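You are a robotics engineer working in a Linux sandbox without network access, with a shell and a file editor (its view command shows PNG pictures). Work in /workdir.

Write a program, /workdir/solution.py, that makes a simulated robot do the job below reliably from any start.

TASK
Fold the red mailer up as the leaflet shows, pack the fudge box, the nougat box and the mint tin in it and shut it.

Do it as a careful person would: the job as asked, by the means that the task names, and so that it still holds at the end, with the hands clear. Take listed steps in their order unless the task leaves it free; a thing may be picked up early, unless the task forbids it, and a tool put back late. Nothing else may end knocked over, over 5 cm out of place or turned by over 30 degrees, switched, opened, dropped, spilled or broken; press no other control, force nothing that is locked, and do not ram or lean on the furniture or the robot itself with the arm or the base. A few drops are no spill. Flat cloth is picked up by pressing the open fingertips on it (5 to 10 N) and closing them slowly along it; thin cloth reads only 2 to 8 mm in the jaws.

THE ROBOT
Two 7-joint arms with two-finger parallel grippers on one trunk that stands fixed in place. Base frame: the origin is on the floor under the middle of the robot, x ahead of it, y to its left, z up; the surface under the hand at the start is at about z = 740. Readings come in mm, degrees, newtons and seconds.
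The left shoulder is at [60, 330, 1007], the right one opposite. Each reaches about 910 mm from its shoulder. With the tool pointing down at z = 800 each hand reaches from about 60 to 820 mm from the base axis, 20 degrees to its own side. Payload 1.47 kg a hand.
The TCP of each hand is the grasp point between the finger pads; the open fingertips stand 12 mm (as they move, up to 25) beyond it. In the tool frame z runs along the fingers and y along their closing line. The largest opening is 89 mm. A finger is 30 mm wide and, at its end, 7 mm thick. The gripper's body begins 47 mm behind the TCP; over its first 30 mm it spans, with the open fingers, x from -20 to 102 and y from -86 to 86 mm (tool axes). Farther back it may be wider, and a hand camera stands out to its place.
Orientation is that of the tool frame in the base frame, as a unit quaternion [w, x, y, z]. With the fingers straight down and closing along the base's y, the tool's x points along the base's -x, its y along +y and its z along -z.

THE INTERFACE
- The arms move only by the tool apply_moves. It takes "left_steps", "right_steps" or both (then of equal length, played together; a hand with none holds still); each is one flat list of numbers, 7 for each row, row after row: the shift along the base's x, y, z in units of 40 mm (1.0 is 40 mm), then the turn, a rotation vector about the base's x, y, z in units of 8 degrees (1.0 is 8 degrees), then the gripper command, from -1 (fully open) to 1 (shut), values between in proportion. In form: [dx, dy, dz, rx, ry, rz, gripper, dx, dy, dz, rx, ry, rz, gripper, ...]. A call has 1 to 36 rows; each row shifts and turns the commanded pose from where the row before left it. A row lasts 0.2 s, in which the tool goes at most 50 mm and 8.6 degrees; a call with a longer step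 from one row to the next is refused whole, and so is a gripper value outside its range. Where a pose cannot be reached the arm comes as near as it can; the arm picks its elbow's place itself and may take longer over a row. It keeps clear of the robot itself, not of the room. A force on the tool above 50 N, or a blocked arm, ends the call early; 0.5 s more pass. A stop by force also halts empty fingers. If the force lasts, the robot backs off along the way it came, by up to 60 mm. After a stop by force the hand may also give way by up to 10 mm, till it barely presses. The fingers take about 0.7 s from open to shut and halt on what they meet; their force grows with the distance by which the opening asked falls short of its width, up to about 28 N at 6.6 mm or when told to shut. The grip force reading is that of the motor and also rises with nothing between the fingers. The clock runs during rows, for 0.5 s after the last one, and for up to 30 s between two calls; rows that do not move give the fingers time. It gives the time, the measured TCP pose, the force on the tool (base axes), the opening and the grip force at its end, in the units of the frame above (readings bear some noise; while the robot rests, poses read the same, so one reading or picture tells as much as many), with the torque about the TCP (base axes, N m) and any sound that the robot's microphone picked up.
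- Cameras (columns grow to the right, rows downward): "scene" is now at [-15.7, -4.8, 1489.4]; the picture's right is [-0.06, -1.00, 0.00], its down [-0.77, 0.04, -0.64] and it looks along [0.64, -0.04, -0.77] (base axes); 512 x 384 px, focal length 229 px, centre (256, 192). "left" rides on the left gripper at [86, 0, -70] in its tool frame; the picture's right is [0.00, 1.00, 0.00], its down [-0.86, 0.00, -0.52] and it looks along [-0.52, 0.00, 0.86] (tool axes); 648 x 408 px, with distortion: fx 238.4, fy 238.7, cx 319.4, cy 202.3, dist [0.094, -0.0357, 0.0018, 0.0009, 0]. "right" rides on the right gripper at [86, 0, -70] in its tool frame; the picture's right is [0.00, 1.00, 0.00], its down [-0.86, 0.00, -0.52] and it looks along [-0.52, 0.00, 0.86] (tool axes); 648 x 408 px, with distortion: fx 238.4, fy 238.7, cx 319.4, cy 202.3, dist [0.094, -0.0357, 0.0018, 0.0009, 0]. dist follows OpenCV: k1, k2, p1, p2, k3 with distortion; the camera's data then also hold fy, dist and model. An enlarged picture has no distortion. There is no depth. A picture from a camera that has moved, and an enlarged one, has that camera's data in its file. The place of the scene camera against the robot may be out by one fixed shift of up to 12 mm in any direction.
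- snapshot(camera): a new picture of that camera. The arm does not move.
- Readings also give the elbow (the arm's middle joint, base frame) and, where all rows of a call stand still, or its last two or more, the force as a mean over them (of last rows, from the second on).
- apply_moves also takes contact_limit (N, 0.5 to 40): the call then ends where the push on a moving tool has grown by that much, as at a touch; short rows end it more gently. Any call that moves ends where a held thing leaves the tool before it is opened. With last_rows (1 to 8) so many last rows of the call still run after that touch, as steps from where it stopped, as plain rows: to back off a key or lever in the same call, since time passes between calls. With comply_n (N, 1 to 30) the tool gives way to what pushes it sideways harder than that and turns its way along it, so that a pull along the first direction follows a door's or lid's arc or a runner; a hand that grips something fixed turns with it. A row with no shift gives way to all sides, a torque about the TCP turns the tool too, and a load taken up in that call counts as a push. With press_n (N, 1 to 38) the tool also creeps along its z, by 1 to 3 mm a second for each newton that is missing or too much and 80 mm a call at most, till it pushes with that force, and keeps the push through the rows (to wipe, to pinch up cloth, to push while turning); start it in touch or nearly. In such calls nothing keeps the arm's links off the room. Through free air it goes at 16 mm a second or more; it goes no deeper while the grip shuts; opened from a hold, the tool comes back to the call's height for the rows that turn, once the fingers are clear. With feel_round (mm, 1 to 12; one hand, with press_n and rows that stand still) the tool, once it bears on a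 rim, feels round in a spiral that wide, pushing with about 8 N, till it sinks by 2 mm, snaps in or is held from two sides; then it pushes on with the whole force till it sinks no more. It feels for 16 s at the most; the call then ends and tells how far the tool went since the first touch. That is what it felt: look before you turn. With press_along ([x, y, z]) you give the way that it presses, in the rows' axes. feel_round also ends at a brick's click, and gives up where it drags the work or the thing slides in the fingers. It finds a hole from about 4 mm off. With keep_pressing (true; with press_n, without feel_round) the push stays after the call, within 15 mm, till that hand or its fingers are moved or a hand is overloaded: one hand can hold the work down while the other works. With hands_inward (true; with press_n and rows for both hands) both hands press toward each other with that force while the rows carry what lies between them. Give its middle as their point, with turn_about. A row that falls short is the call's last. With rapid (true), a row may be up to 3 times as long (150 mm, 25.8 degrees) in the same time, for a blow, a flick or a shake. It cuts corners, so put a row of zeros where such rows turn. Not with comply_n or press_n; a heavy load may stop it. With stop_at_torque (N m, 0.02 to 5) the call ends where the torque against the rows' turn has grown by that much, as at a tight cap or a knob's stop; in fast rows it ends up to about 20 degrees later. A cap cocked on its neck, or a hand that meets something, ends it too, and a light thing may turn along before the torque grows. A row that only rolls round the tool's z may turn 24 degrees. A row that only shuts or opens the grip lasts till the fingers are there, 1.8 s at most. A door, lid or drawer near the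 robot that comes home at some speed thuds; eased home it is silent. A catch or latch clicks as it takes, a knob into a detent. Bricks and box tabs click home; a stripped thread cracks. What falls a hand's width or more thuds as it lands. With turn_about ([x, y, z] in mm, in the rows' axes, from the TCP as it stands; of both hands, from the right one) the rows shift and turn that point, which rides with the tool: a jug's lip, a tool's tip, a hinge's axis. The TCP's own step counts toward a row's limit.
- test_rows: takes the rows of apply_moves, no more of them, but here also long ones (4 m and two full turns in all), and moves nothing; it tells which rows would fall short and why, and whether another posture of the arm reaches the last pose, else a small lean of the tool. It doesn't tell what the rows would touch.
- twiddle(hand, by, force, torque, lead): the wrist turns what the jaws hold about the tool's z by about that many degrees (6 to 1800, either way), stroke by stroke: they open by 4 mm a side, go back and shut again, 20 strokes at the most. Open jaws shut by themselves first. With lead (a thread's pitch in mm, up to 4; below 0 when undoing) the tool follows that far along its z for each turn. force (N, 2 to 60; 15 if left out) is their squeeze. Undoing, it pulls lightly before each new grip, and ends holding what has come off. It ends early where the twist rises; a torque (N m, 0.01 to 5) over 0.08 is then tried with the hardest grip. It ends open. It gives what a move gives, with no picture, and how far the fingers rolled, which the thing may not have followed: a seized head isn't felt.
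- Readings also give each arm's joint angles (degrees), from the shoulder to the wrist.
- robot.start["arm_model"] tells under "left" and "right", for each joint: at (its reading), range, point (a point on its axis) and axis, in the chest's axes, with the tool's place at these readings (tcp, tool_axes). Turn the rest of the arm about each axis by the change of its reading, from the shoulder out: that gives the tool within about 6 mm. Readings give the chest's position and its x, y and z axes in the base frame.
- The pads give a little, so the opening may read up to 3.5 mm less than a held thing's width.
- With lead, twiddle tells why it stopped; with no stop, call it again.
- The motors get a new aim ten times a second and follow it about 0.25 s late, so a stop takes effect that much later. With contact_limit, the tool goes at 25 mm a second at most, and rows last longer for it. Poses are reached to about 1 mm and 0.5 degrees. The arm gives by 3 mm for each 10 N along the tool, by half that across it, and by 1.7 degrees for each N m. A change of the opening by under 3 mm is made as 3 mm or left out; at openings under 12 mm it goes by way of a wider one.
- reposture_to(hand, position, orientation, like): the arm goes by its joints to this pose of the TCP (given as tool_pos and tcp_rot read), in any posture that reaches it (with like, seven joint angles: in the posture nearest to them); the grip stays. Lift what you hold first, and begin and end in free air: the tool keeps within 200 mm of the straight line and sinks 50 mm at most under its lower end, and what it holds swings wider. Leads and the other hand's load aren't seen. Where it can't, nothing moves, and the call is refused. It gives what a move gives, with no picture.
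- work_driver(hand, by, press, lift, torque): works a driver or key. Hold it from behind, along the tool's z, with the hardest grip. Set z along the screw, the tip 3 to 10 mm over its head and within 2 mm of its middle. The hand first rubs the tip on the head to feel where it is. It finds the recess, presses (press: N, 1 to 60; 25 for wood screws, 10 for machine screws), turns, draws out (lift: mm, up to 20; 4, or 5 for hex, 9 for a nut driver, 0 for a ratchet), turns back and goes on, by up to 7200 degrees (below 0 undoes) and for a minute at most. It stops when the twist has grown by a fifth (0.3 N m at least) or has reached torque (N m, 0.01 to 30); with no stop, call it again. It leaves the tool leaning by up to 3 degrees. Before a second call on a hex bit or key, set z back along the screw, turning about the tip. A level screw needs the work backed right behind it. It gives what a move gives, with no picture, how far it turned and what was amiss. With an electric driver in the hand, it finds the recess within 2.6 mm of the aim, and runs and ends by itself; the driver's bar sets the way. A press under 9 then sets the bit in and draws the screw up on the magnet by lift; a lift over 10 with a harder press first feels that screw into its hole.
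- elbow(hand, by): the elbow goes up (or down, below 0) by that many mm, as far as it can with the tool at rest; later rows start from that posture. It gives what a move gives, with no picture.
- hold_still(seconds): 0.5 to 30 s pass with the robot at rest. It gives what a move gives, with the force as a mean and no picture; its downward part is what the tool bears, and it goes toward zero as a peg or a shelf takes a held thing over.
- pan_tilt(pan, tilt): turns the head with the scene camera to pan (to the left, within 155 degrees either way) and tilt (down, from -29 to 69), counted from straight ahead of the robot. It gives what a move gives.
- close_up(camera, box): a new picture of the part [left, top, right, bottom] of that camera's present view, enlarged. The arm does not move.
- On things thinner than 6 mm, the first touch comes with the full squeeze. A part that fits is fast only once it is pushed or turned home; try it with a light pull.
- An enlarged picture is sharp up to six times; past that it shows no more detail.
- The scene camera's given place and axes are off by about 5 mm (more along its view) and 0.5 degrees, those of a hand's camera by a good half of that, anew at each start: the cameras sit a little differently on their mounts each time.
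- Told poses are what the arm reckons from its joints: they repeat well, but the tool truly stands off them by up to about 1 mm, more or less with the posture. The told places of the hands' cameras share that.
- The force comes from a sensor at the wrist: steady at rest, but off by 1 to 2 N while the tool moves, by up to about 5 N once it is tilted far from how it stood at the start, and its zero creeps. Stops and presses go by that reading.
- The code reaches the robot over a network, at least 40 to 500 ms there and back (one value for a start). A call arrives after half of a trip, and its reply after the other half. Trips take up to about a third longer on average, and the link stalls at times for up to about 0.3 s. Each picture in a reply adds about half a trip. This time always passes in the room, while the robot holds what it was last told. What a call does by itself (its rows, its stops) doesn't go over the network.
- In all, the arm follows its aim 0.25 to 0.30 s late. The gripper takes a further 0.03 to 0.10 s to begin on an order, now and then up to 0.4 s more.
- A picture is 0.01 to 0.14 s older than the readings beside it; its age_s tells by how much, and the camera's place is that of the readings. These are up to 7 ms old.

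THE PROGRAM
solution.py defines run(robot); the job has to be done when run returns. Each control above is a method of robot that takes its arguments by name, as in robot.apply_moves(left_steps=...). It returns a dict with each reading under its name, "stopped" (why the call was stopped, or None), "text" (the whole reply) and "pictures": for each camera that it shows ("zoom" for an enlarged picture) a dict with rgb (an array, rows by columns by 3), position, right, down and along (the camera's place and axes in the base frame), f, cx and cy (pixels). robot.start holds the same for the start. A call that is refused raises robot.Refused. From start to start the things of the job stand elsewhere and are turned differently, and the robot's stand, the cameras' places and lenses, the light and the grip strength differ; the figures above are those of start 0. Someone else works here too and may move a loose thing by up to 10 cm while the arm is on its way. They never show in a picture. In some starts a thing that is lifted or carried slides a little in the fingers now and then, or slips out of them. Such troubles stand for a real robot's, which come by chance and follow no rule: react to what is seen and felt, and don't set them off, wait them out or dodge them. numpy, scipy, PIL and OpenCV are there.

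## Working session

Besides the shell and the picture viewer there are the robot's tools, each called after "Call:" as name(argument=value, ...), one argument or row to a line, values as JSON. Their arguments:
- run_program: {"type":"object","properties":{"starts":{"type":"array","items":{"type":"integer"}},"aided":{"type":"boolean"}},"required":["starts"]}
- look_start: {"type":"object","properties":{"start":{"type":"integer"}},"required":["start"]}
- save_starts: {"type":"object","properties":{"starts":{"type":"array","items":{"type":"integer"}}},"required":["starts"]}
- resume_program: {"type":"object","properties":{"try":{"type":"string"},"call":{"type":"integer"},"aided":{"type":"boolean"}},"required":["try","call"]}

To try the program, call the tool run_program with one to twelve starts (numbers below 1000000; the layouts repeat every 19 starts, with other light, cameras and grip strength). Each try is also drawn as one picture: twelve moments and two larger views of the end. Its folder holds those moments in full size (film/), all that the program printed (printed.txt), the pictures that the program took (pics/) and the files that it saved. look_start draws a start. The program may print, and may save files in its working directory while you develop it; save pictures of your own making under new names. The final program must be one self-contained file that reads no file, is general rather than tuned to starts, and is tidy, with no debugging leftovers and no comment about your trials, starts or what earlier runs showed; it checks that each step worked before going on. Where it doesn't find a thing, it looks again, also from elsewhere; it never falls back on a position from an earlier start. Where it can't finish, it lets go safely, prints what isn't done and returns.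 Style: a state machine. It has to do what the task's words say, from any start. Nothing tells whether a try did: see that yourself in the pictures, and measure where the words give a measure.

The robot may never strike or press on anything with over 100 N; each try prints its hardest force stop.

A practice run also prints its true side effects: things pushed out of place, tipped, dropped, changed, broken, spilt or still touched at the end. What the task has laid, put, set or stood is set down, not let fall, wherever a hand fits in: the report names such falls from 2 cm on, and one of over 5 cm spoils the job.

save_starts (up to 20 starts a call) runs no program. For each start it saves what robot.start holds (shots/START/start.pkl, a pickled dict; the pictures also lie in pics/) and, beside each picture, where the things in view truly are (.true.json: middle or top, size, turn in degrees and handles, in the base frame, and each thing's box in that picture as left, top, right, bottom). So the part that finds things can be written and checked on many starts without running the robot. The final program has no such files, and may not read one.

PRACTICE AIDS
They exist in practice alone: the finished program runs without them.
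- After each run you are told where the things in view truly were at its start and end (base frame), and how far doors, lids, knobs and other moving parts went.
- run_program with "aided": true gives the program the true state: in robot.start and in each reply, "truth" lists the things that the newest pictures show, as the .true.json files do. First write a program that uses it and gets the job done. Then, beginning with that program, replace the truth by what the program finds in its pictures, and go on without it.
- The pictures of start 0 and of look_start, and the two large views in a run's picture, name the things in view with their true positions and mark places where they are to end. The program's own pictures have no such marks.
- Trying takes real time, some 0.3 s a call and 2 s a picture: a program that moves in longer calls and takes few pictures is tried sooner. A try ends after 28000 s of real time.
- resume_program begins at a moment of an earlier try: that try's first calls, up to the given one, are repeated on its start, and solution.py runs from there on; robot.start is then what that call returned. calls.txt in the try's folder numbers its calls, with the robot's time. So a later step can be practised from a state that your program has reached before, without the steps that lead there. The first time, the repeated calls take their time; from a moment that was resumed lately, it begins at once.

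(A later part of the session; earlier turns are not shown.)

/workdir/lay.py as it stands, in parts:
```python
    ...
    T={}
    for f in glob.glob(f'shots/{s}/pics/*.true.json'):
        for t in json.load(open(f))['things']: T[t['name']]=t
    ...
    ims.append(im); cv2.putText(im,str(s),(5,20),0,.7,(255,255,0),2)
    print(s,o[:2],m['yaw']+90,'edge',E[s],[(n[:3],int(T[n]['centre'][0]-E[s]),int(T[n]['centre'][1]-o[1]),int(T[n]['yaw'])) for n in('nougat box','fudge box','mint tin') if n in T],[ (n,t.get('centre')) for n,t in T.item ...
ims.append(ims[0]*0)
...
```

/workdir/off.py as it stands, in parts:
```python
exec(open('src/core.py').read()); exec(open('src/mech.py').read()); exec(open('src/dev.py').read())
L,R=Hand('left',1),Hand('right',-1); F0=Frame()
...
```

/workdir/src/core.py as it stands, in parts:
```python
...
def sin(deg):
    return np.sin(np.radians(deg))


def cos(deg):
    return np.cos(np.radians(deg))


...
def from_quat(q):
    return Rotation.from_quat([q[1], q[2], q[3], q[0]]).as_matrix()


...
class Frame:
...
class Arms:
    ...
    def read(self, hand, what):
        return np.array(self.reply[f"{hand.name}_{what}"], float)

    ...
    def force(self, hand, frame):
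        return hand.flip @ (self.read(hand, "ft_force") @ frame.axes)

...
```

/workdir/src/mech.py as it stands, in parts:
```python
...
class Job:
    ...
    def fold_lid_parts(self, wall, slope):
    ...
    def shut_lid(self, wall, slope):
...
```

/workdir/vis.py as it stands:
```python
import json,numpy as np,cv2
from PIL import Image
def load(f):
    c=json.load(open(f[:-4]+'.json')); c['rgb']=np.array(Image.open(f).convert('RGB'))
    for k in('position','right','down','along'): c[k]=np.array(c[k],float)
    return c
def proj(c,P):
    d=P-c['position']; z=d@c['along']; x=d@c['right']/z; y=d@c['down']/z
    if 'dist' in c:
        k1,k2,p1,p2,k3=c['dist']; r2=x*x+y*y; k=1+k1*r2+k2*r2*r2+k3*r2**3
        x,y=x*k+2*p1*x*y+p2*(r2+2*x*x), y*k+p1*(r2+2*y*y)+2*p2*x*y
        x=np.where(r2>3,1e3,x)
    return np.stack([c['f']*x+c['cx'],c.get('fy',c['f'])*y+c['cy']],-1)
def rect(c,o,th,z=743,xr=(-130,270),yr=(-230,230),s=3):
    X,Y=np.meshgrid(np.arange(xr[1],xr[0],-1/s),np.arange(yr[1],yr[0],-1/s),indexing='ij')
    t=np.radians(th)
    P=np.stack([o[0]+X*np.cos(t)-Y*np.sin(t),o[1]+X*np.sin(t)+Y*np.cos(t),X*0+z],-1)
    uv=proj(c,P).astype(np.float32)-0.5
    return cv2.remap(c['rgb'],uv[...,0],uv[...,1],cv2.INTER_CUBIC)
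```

View /workdir/pics/m.png

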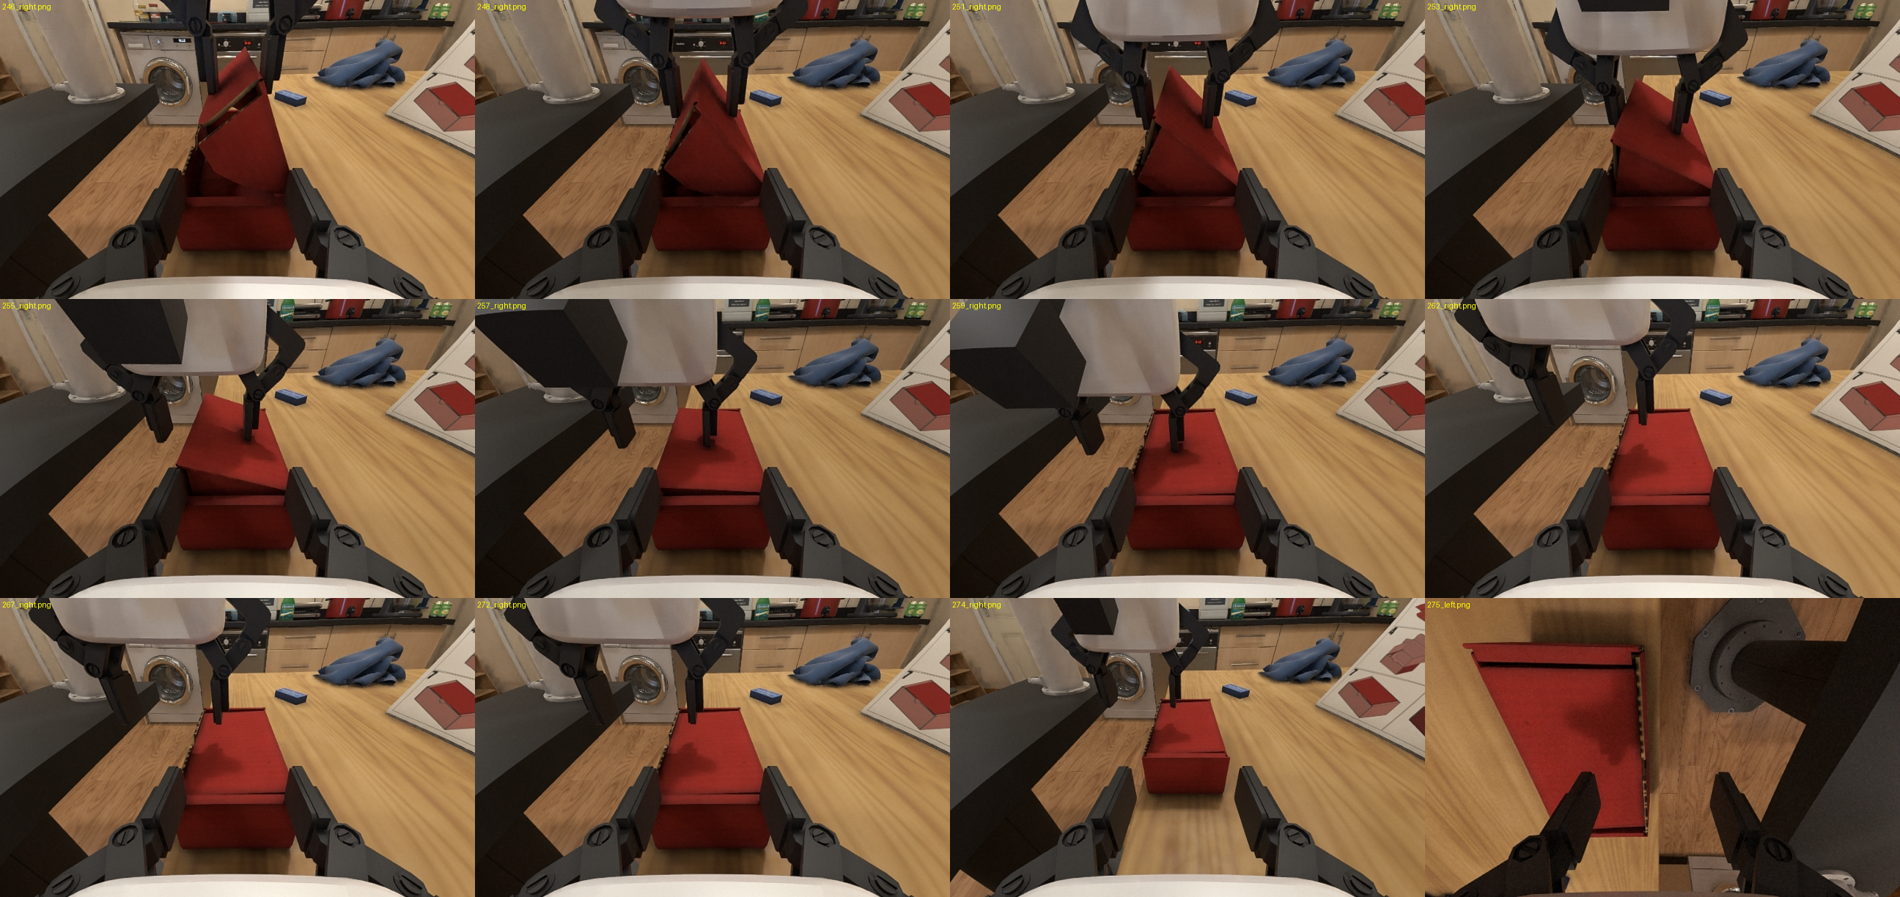

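```bash
cd /workdir
cat > fake.py <<'EOF'
"""Offline stand-in: kinematics only."""
import pickle, numpy as np
from scipy.spatial.transform import Rotation as Ro
CH=np.array([0,0,1007.])
def rodr(a,t):
    K=np.array([[0,-a[2],a[1]],[a[2],0,-a[0]],[-a[1],a[0],0]]); return np.eye(3)+np.sin(t)*K+(1-np.cos(t))*K@K
class Arm:
    def __init__(s,m):
        s.at=np.array(m['at']); s.rng=np.array(m['range']); s.pt=np.array(m['point'])+CH; s.ax=np.array(m['axis']); s.ax/=np.linalg.norm(s.ax,axis=1)[:,None]
        s.tcp=np.array(m['tcp'])+CH; s.R0=Ro.from_matrix(np.array(m['tool_axes']).T).as_matrix(); s.q=s.at.copy(); s.p,s.R=s.fk(s.q)[:2]; s.op=88.9
    def fk(s,q):
        R=np.eye(3); t=np.zeros(3); P=[];A=[]
        for k in range(7):
            p=R@s.pt[k]+t; a=R@s.ax[k]; P.append(p); A.append(a)
            D=rodr(a,np.radians(q[k]-s.at[k])); R=D@R; t=D@(t-p)+p
        return R@s.tcp+t,R@s.R0,np.array(P),np.array(A)
    def ik(s,q,p,R,like=None,n=30):
        q=q.copy()
        for it in range(n):
            cp,cR,P,A=s.fk(q); e=np.r_[(p-cp)/1000,Ro.from_matrix(R@cR.T).as_rotvec()*.3]
            if np.abs(e).max()<2e-5 and (like is None or it>n-8): break
            Jm=np.vstack([np.cross(A,cp-P).T/1000,A.T*.3]); free=np.ones(7,bool)
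            e=e*min(1,.08/np.linalg.norm(e))
            for _ in range(4):
                Jf=Jm*free; Pi=Jf.T@np.linalg.inv(Jf@Jf.T+1e-5*np.eye(6)); d=np.degrees(Pi@e)
                if like is not None and it<n-10: d+=(np.diag(free*1.)-Pi@Jf)@np.clip((like-q)*.3,-8,8)
                bad=free&(((q<=s.rng[:,0])&(d<0))|((q>=s.rng[:,1])&(d>0)))
                if not bad.any(): break
                free&=~bad
            q=np.clip(q+d,s.rng[:,0],s.rng[:,1])
        cp,cR,_,_=s.fk(q)
        return q,np.linalg.norm(p-cp)+np.degrees(np.linalg.norm(Ro.from_matrix(R@cR.T).as_rotvec()))
class Fake:
    class Refused(Exception): pass
    def __init__(s,start):
        s.s0=pickle.load(open(f'/workdir/shots/{start}/start.pkl','rb')); s.arm={h:Arm(s.s0['arm_model'][h]) for h in('left','right')}
        s.clock=0; s.trace=[]; s.tag=''; s.start={**s.s0,**s.reply(),'pictures':s.s0['pictures']}
    def reply(s):
        r={'stopped':None,'text':'','clock':s.clock,'pictures':{}}
        for h,a in s.arm.items():
            x,y,z,w=Ro.from_matrix(a.R).as_quat()
            r.update({h+'_tool_pos':a.p.copy(),h+'_tcp_rot':[w,x,y,z],h+'_opening':a.op,h+'_grasp_force':0,h+'_ft_force':np.zeros(3),h+'_joint angles':a.q.copy()})
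        return r
    def note(s,err):
        s.trace.append((s.tag,{h:(a.q.copy(),a.p.copy(),a.R.copy(),a.op,err.get(h,0)) for h,a in s.arm.items()}))
    def apply_moves(s,**kw):
        rows={h:np.reshape(kw[h+'_steps'],(-1,7)) for h in s.arm if h+'_steps' in kw}
        for k in range(len(next(iter(rows.values())))):
            err={}
            for h,r in rows.items():
                a=s.arm[h]; a.p=a.p+r[k,:3]*40; a.R=Ro.from_rotvec(np.radians(r[k,3:6]*8)).as_matrix()@a.R; a.op=(1-r[k,6])*88.9/2
                a.q,err[h]=a.ik(a.q,a.p,a.R)
            s.note(err); s.clock+=.2
        s.clock+=.7
        return s.reply()
    def reposture_to(s,hand,position,orientation,like):
        a=s.arm[hand]; w,x,y,z=orientation; a.p=np.array(position); a.R=Ro.from_quat([x,y,z,w]).as_matrix(); like=np.array(like,float)
        a.q,e=a.ik(like,a.p,a.R,like,80); s.note({hand:e}); s.clock+=3
        return s.reply()
    def hold_still(s,seconds): s.clock+=seconds; return s.reply()
    def snapshot(s,camera): return s.reply()
    def close_up(s,**k): return s.reply()
    def pan_tilt(s,**k): return s.reply()
EOF
cat > t1.py <<'EOF'
exec(open('src/core.py').read()); exec(open('src/mech.py').read())
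from fake import *
st=lambda *a,**k:0
see=lambda J,*a,**k: print(*[np.round(a.q).astype(int) for a in J.arms.robot.arm.values()])
import re
Q={}
for l in open('runs/032_start4/q.txt'):
    n,h,q=l.split(' ',2)
    if int(n)<=64: Q[h]=np.array(eval(q),float)
F=Fake(4)
for h,a in F.arm.items(): a.q=Q[h]; a.p,a.R=a.fk(a.q)[:2]; a.op=44
F.start=F.reply(); print(Q)
J=Job(F); J.box=Frame((433,-1,740))
J.fold_lid_parts(89.3,88.8); J.shut_lid(89,89)
EOF
python3 t1.py | awk 'NR%2==1'; awk 'NR%5==0' runs/034_start4/q.txt
```

```text
{'right': array([  84.,  -96., -103.,  134.,  -22.,   49.,  -88.]), 'left': array([  92.,  -74., -106.,  132.,    8.,   49., -111.])}
[ 109  -88 -109  134   12   29 -116] [ 102 -102 -112  141  -21   25  -94]
[ 109  -88 -109  134   12   29 -116] [ 105 -104 -109  134  -20   28  -94]
[ 107  -89 -110  141   12   23 -118] [  96 -102 -118  140  -24   30  -99]
[ 110  -89 -109  135   12   26 -117] [  96 -102 -118  140  -24   30  -99]
[ 168  -26 -121  108  -26   60  -32] [  96 -102 -118  140  -24   30  -99]
[ 168  -25 -121  118  -27   52  -28] [  96 -102 -118  140  -24   30  -99]
[ 170  -27 -123  119  -30   50  -26] [  96 -102 -118  140  -24   30  -99]
[ 170  -24 -122  126  -30   45  -22] [  96 -102 -118  140  -24   30  -99]
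[ 165  -19 -116  127  -24   47  -25] [  96 -102 -118  140  -24   30  -99]
[ 165  -19 -116  127  -24   47  -25] [  96 -102 -118  140  -24   30  -99]
[ 165  -19 -116  127  -24   47  -25] [  85  -98 -114  140  -20   42  -98]
6 right [165, -39, -112, 93, -36, 75, -29]
12 right [102, -100, -112, 142, -17, 23, -97]
21 right [90, -98, -109, 134, -14, 43, -98]
27 left [109, -87, -109, 126, 10, 38, -114]
34 left [111, -89, -109, 133, 10, 28, -115]
44 left [160, -29, -111, 115, -32, 58, -25]
54 left [163, -29, -114, 126, -37, 47, -17]
63 left [158, -26, -108, 127, -33, 50, -19]
```

```bash
cd /workdir; cat > t2.py <<'EOF'
import json,glob,numpy as np,cv2
from vis import *
rows=[]
for name in ('fudge box','mint tin','nougat box'):
    ims=[]
    for s in range(19):
        T={}
        for f in glob.glob(f'shots/{s}/pics/*.true.json'):
            for t in json.load(open(f))['things']: T[t['name']]=t
        if name not in T: ims.append(np.zeros((180,180,3),np.uint8)); continue
        t=T[name]; c=load(f'shots/{s}/pics/000_{"left" if name[0]=="n" else "right"}.png')
        im=rect(c,t['centre'],0,740+t['size'][2],(-75,75),(-75,75),1.2).copy()
        cv2.putText(im,f"{s} {t['yaw']:.0f}",(2,14),0,.5,(255,255,0),1); ims.append(im[:180,:180])
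        if s<2: print(t)
    ims.append(ims[0]*0)
    rows+=[np.hstack(ims[:10]),np.hstack(ims[10:])]
cv2.imwrite('pics/m.png',np.vstack(rows)[...,::-1])
EOF
python3 t2.py
```

```text
{'name': 'fudge box', 'centre': [526.0, -341.0, 750.0], 'size': [74.0, 40.0, 20.0], 'yaw': -114.0, 'tilt': 0, 'foot_top_z': [740.0, 760.0], 'box': [0, 150, 75, 198]}
{'name': 'fudge box', 'centre': [413.0, -302.0, 750.0], 'size': [74.0, 40.0, 20.0], 'yaw': -68.0, 'tilt': 0, 'foot_top_z': [740.0, 760.0], 'box': [-25, 94, -1, 136]}
{'name': 'mint tin', 'centre': [662.0, -312.0, 749.0], 'size': [60.0, 40.0, 18.0], 'yaw': -104.0, 'tilt': 0, 'foot_top_z': [740.0, 758.0], 'box': [78, 232, 127, 260]}
{'name': 'mint tin', 'centre': [484.0, -297.0, 749.0], 'size': [60.0, 40.0, 18.0], 'yaw': -87.0, 'tilt': 0, 'foot_top_z': [740.0, 758.0], 'box': [-26, 153, 27, 184]}
{'name': 'nougat box', 'centre': [617.0, 229.0, 749.0], 'size': [76.0, 36.0, 19.0], 'yaw': -164.0, 'tilt': 0, 'foot_top_z': [740.0, 759.0], 'box': [405, 201, 434, 247]}
{'name': 'nougat box', 'centre': [461.0, 348.0, 749.0], 'size': [76.0, 36.0, 19.0], 'yaw': 115.0, 'tilt': 0, 'foot_top_z': [740.0, 759.0], 'box': [418, 128, 487, 178]}
```

View /workdir/pics/m.png

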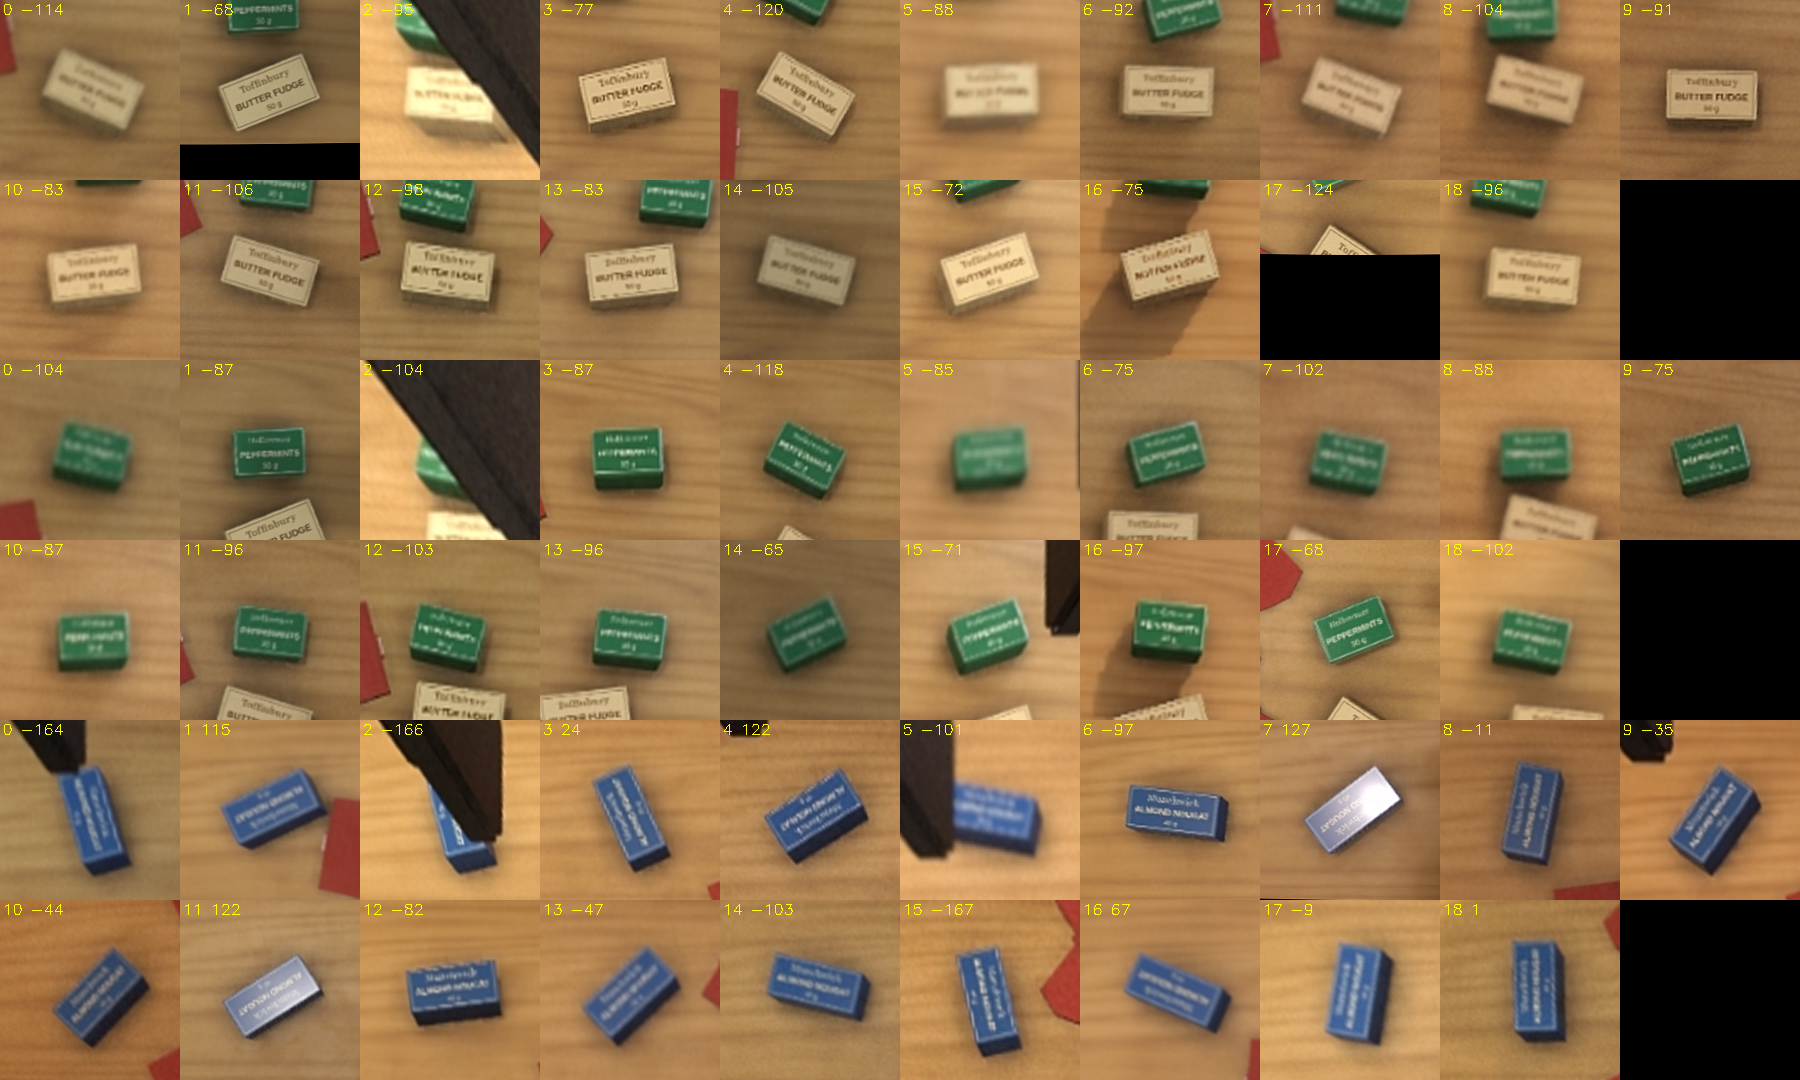

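```bash
cd /workdir && for r in 023 024; do echo == $r; grep -n -B7 -A5 click runs/${r}_start4/log.txt | tr -s ' ' | cut -c1-190; done; echo == 032; sed -n 1,48p runs/032_start4/log.txt | tr -s ' ' | cut -c1-170
```

```text
== 023
1-#1 see off [433. -1. 2.] -1.0 tilt 0 fw=90 lbe=84 lfe=86 low=1 lid=14 rbe=89 rfe=89 riw=105 rlw=-0 row=90 rwt=74
2-#3 2 L [-45.9 41.2 24.3] [ 0.5 -0.4 4.1] 2.8 R [ 0.6 82.4 63.8] [-0.4 0. 0.1] 0.0
3-#4 see off [0. 0. 2.] 0.0 tilt 0 fw=90 lbe=84 lfe=85 low=1 lid=14 rbe=89 rfe=89 riw=105 rlw=-0 row=90 rwt=74
4-#5 0 L [-45.9 41.2 24.2] [ 0.3 -0.5 3.9] 2.8 R [ 0.4 82.3 62.2] [0.1 0.3 1.2] 0.0
5-#6 see off [0. 0. 2.] 0.0 tilt 0 fw=90 lbe=84 lfe=85 low=1 lid=14 rbe=89 rfe=89 riw=102 rlw=-0 row=90 rwt=77
6:#7 heard: click
7-#7 -2 L [-46.1 41.4 24.3] [-0.1 0.6 3.2] 2.8 R [ 0.3 82.1 61.6] [-0.9 0.5 3.5] 0.0
8-#8 see off [0. 0. 1.] 0.0 tilt 0 fw=90 lbe=84 lfe=85 low=1 lid=14 rbe=89 rfe=89 riw=98 rlw=-0 row=90 rwt=81
9-#9 -4 L [-46.1 41.3 24.2] [-0.1 0.5 3.3] 2.8 R [ 0.4 81.3 61.3] [-1.6 0.7 6.5] 0.0
10-#10 see off [0. 0. 2.] 0.0 tilt 0 fw=90 lbe=84 lfe=85 low=1 lid=14 rbe=90 rfe=90 riw=98 rlw=-0 row=90 rwt=81
11-#11 -6 L [-46.1 41.3 24.2] [0.1 0.4 3. ] 2.8 R [ 0.4 81.1 60.8] [-2.3 1.6 10.4] 0.0
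== 024
3-#7 see off [0. 0. 1.] 0.0 tilt 0 bw=71 fw=90 liw=0 llw=-0 lid=14 rbe=89 rfe=89 riw=92 rlw=-0 row=90 rwt=87 tf=1
4-#9 gripped L [ -9.4 219.8 118.7] [-0.3 0.5 0.1] 0.0 R [-47.9 40.1 27.6] [-0.2 0.5 0.4] 2.8
5-#13 see rolled off [-2. -0. 14.] 1.0 tilt 7 bw=71 fw=90 lfe=85 liw=0 low=1 lid=14 rbe=89 rfe=89 riw=92 rlw=-0 row=90 rwt=87
6-#15 down L [ -8. 207.7 5.5] [-0.4 1.1 -0.4] 0.0 R [-46.3 39.8 27.7] [-0.5 2. 3.6] 2.8
7-#19 pinched L [-7.5 85.4 20.7] [-0.5 3.5 9.4] 9.3 R [-47.1 39.9 27.3] [-0.7 2. 4.2] 2.8
8-#20 see off [-1. 1. 1.] 0.0 tilt 0 fw=90 lbe=90 lfe=90 liw=110 low=90 lwt=70 rbe=89 rfe=89 riw=92 row=90 rwt=87
9-#23 see off [-1. 1. 2.] 0.0 tilt 0 fw=90 lbe=89 lfe=89 liw=107 llw=-0 low=90 lwt=72 rfe=89 riw=92 row=90 rwt=87
10:#24 heard: click
11-#24 pressed L [-7.6 82.9 60.1] [-5. 5.8 23. ] 0.0 R [-46.8 39.8 27.1] [0.6 0.6 3.3] 2.8
12-#26 see off [-1. 1. 2.] 0.0 tilt 0 fw=90 lfe=89 liw=91 llw=-0 low=90 lwt=88 rbe=89 rfe=89 riw=92 row=90 rwt=87
13- q [ 136 -23 -100 131 -31 49 -124] [ 130 -41 -112 149 -44 8 -36]
14-#28 65 L [73.6 73.4 29.6] [ 6.9 12. 1.6] 0.0 R [-47.9 43.9 26.8] [-4.4 11.2 8. ] 3.1
15-#29 see off [-1.9 -4. 2. ] 0.0 tilt 0 fw=91 lbe=89 liw=91 llw=15 low=90 lwt=88 rbe=89 rfe=89 riw=92 row=90 rwt=87
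== 032
#1 see off [433. -1. 2.] -1.0 tilt 0 bw=72 fw=90 lbe=84 lfe=86 low=0 lwt=0 rbe=88 riw=0 rlw=-0 row=0 rwt=0
#1 L [-46.1 41.4 25. ] [-0.3 0.2 0.5] 2.8 R [ 27.6 182.8 41.5] [0.1 0.6 0.3] 0.0
 q [ 29 9 8 144 58 22 -108] [ 92 -69 -111 148 -31 20 -76]
#3 upright L [-47.9 41.6 24.5] [-2.6 0.9 0.1] 3.1 R [62.5 65.3 48.5] [ 6.4 1.1 21.7] 0.0
#4 see off [-3. -1.1 2. ] -2.0 tilt 0 bw=84 fw=90 lbe=84 lfe=86 low=0 lid=14 rbe=88 rfe=89 rlw=-0 row=0 rwt=0
#7 see off [0. 0. 2.] 0.0 tilt 0 bw=82 fw=90 lbe=84 lfe=86 low=0 lwt=0 rbe=88 riw=0 rlw=-0 row=0 rwt=0
 q [ 29 9 8 144 58 22 -108] [ 89 -67 -77 144 -54 63 -130]
#11 see rolled off [ 1. -1. 23.] 0.0 tilt 14 bw=81 fw=90 lbe=84 lfe=85 llw=-0 low=14 lwt=0 lid=14 riw=0 row=0 rwt=0
#13 down L [-45.5 39.6 29.1] [-2.4 0.8 9.5] 3.1 R [ -8.4 206.8 6.2] [0.4 0.5 0. ] 0.0
#17 pinched L [-46. 41. 24.5] [ 0.5 2.9 -3.4] 3.1 R [-6.5 84. 21. ] [-2.2 2.8 10.1] 9.6
#18 4 L [-46. 41.1 24.4] [ 0.8 2.9 -3.7] 3.1 R [-6.7 84. 19.7] [-2.6 5.1 17.2] 9.6
#19 see off [1. 1. 2.] 0.0 tilt 0 bw=81 fw=90 lbe=84 lfe=85 low=1 rbe=90 rfe=90 riw=103 rlw=-0 row=90 rwt=77
#20 8 L [-46. 41.2 24.4] [ 0.6 3.2 -3.8] 3.1 R [-6.1 83.8 17.5] [-3.3 5.8 19.3] 9.6
#21 see off [1. 1. 2.] 0.0 tilt 0 bw=81 fw=90 lbe=84 lfe=85 low=1 rbe=90 rfe=90 riw=102 rlw=-0 row=90 rwt=78
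#22 12 L [-46. 41.4 24.4] [ 1.2 3.2 -4.4] 3.1 R [-6. 83.7 17.4] [-6. 10.7 31.6] 9.6
#23 see off [1. 2. 2.] 0.0 tilt 0 bw=81 fw=90 lbe=84 lfe=85 low=1 rbe=90 rfe=90 riw=101 rlw=-0 row=90 rwt=80
#24 16 L [-45.8 41.7 24.6] [ 1.2 4. -3.7] 2.8 R [-5.7 83.4 15.8] [-6.2 9.6 33.6] 9.6
#25 see off [1. 2. 2.] 0.0 tilt 0 bw=84 fw=90 lbe=84 lfe=85 low=1 rbe=90 rfe=90 riw=99 rlw=-0 row=90 rwt=82
#28 see off [1. 0. 3.] 0.0 tilt 1 fw=89 lbe=84 lfe=85 low=1 lid=12 rbe=89 rfe=89 riw=98 rlw=-0 row=90 rwt=81
#34 gripped L [ 0.4 230.5 199.9] [-0.2 0.5 0. ] 0.0 R [-45.5 39.7 27.9] [0.2 0.4 0.8] 2.8
#35 JOINT left [ 66 -22 -60 146 2 43 -175]
#36 JOINT left [ 90 -49 -101 147 -19 34 -176]
#38 see rolled off [ 0. 0. 14.] 0.0 tilt 7 bw=88 fw=90 liw=0 lwt=0 lid=13 rbe=89 rfe=89 riw=98 rlw=-0 row=90 rwt=81
#40 down L [ -7. 207.9 6.3] [-0.2 0.9 -0.4] 0.0 R [-45.7 38.6 28. ] [-1.2 1.3 4.7] 2.8
#44 pinched L [-7. 81.9 21.9] [-3.2 -0.6 12.6] 18.0 R [-46. 38.6 27.3] [ 0.5 -0.2 3.6] 2.8
#45 4 L [-7. 81.8 21.9] [-6.3 2.2 23.3] 18.0 R [-46. 38.5 27.3] [ 1. -0.5 3. ] 3.1
#46 see off [-0. 1. 1.] 0.0 tilt 0 fw=90 lbe=89 lfe=89 liw=86 llw=8 low=90 lwt=81 rfe=89 riw=98 row=90 rwt=81
#47 8 L [-7. 81.6 21.9] [-9.2 4.7 33.7] 18.0 R [-46.1 38.6 27.3] [ 1.8 -0.2 2.5] 3.1
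#48 see off [-0. 1. 1.] 0.0 tilt 0 fw=90 lbe=90 lfe=90 liw=88 llw=8 low=90 lwt=79 rfe=89 riw=98 row=90 rwt=81
#49 12 L [-6. 85.7 12.2] [-2.8 4.2 19.1] 9.3 R [-46.2 38.5 27.4] [ 1.7 -1.3 2. ] 2.8
#50 see off [-0. 1. 2.] 0.0 tilt 0 fw=90 lbe=90 lfe=90 liw=99 low=90 lwt=82 rbe=89 rfe=89 riw=98 row=90 rwt=81
#51 16 L [-5.9 85.6 10.2] [-4.9 6.6 24.4] 9.3 R [-46.3 38.6 27.3] [ 1. -0. 3.2] 2.8
#52 see off [-0. 1. 1.] 0.0 tilt 0 fw=90 lbe=90 lfe=90 liw=98 low=90 lwt=82 rbe=89 rfe=89 riw=98 row=90 rwt=81
#55 see off [-0. 1. 2.] 0.0 tilt 0 fw=90 lfe=89 liw=97 llw=9 low=90 lwt=82 rbe=89 rfe=89 riw=98 row=90 rwt=81
 q [ 92 -74 -106 132 8 49 -111] [ 84 -96 -103 134 -22 49 -88]
#62 see off [0. 0. 1.] 0.0 tilt 0 lfe=89 liw=97 llw=9 low=90 lwt=82 rbe=89 rfe=89 riw=98 rlw=-0 row=90 rwt=81
#63 see off [0. 0. 1.] 0.0 tilt 0 lfe=89 liw=97 llw=9 low=90 lwt=82 rbe=89 rfe=89 riw=98 rlw=-0 row=90 rwt=81
#64 see off [0. 0. 1.] 0.0 tilt 0 lbe=89 liw=97 llw=9 low=90 lwt=82 rbe=89 rfe=89 riw=98 rlw=-0 row=90 rwt=81
89.3 -0.5
#67 lid held L [ 48.5 59.6 114.6] [-0.5 1.1 0.2] 2.8 R [ 91.3 169.3 219. ] [-0.1 0.1 0.5] 0.0
#68 JOINT right [ 165 -40 -111 93 -37 75 -29]
#69 flap creased L [ 49.5 59.9 114.1] [1. 1.2 0.1] 3.1 R [ 14.4 -12. 113.8] [-2.1 0. 3.5] 0.0
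#70 see off [-1. -0. 4.] 0.0 tilt 3 bw=90 fw=90 liw=97 llw=0 low=90 lwt=82 lid=2 riw=98 rlw=-0 rwt=81 tf=143
#75 wing creased L [ 49.1 60.4 114.2] [ 0.2 2.3 -0.1] 2.8 R [ 11.4 44.6 112.5] [-0.3 1.8 0.7] 0.0
#76 see off [-1. 1. 3.] 0.0 tilt 2 liw=97 llw=1 lwt=82 lid=1 rbe=89 rfe=89 riw=98 rlw=137 row=90 rwt=81 tf=84
#80 see off [-1. -0. 3.] 0.0 tilt 2 liw=97 llw=0 low=90 lwt=82 lid=1 rbe=89 riw=98 rlw=70 row=90 rwt=81 tf=84
#81 wing L [ 48.9 60.5 114.2] [-0.1 2.6 0. ] 2.8 R [ 43.8 45.5 111.1] [-0.3 2.2 0.8] 12.4
#82 see off [-1. 1. 3.] 0.0 tilt 2 liw=97 llw=1 low=90 lwt=82 lid=1 rbe=89 riw=98 rlw=163 row=90 rwt=81 tf=84
```

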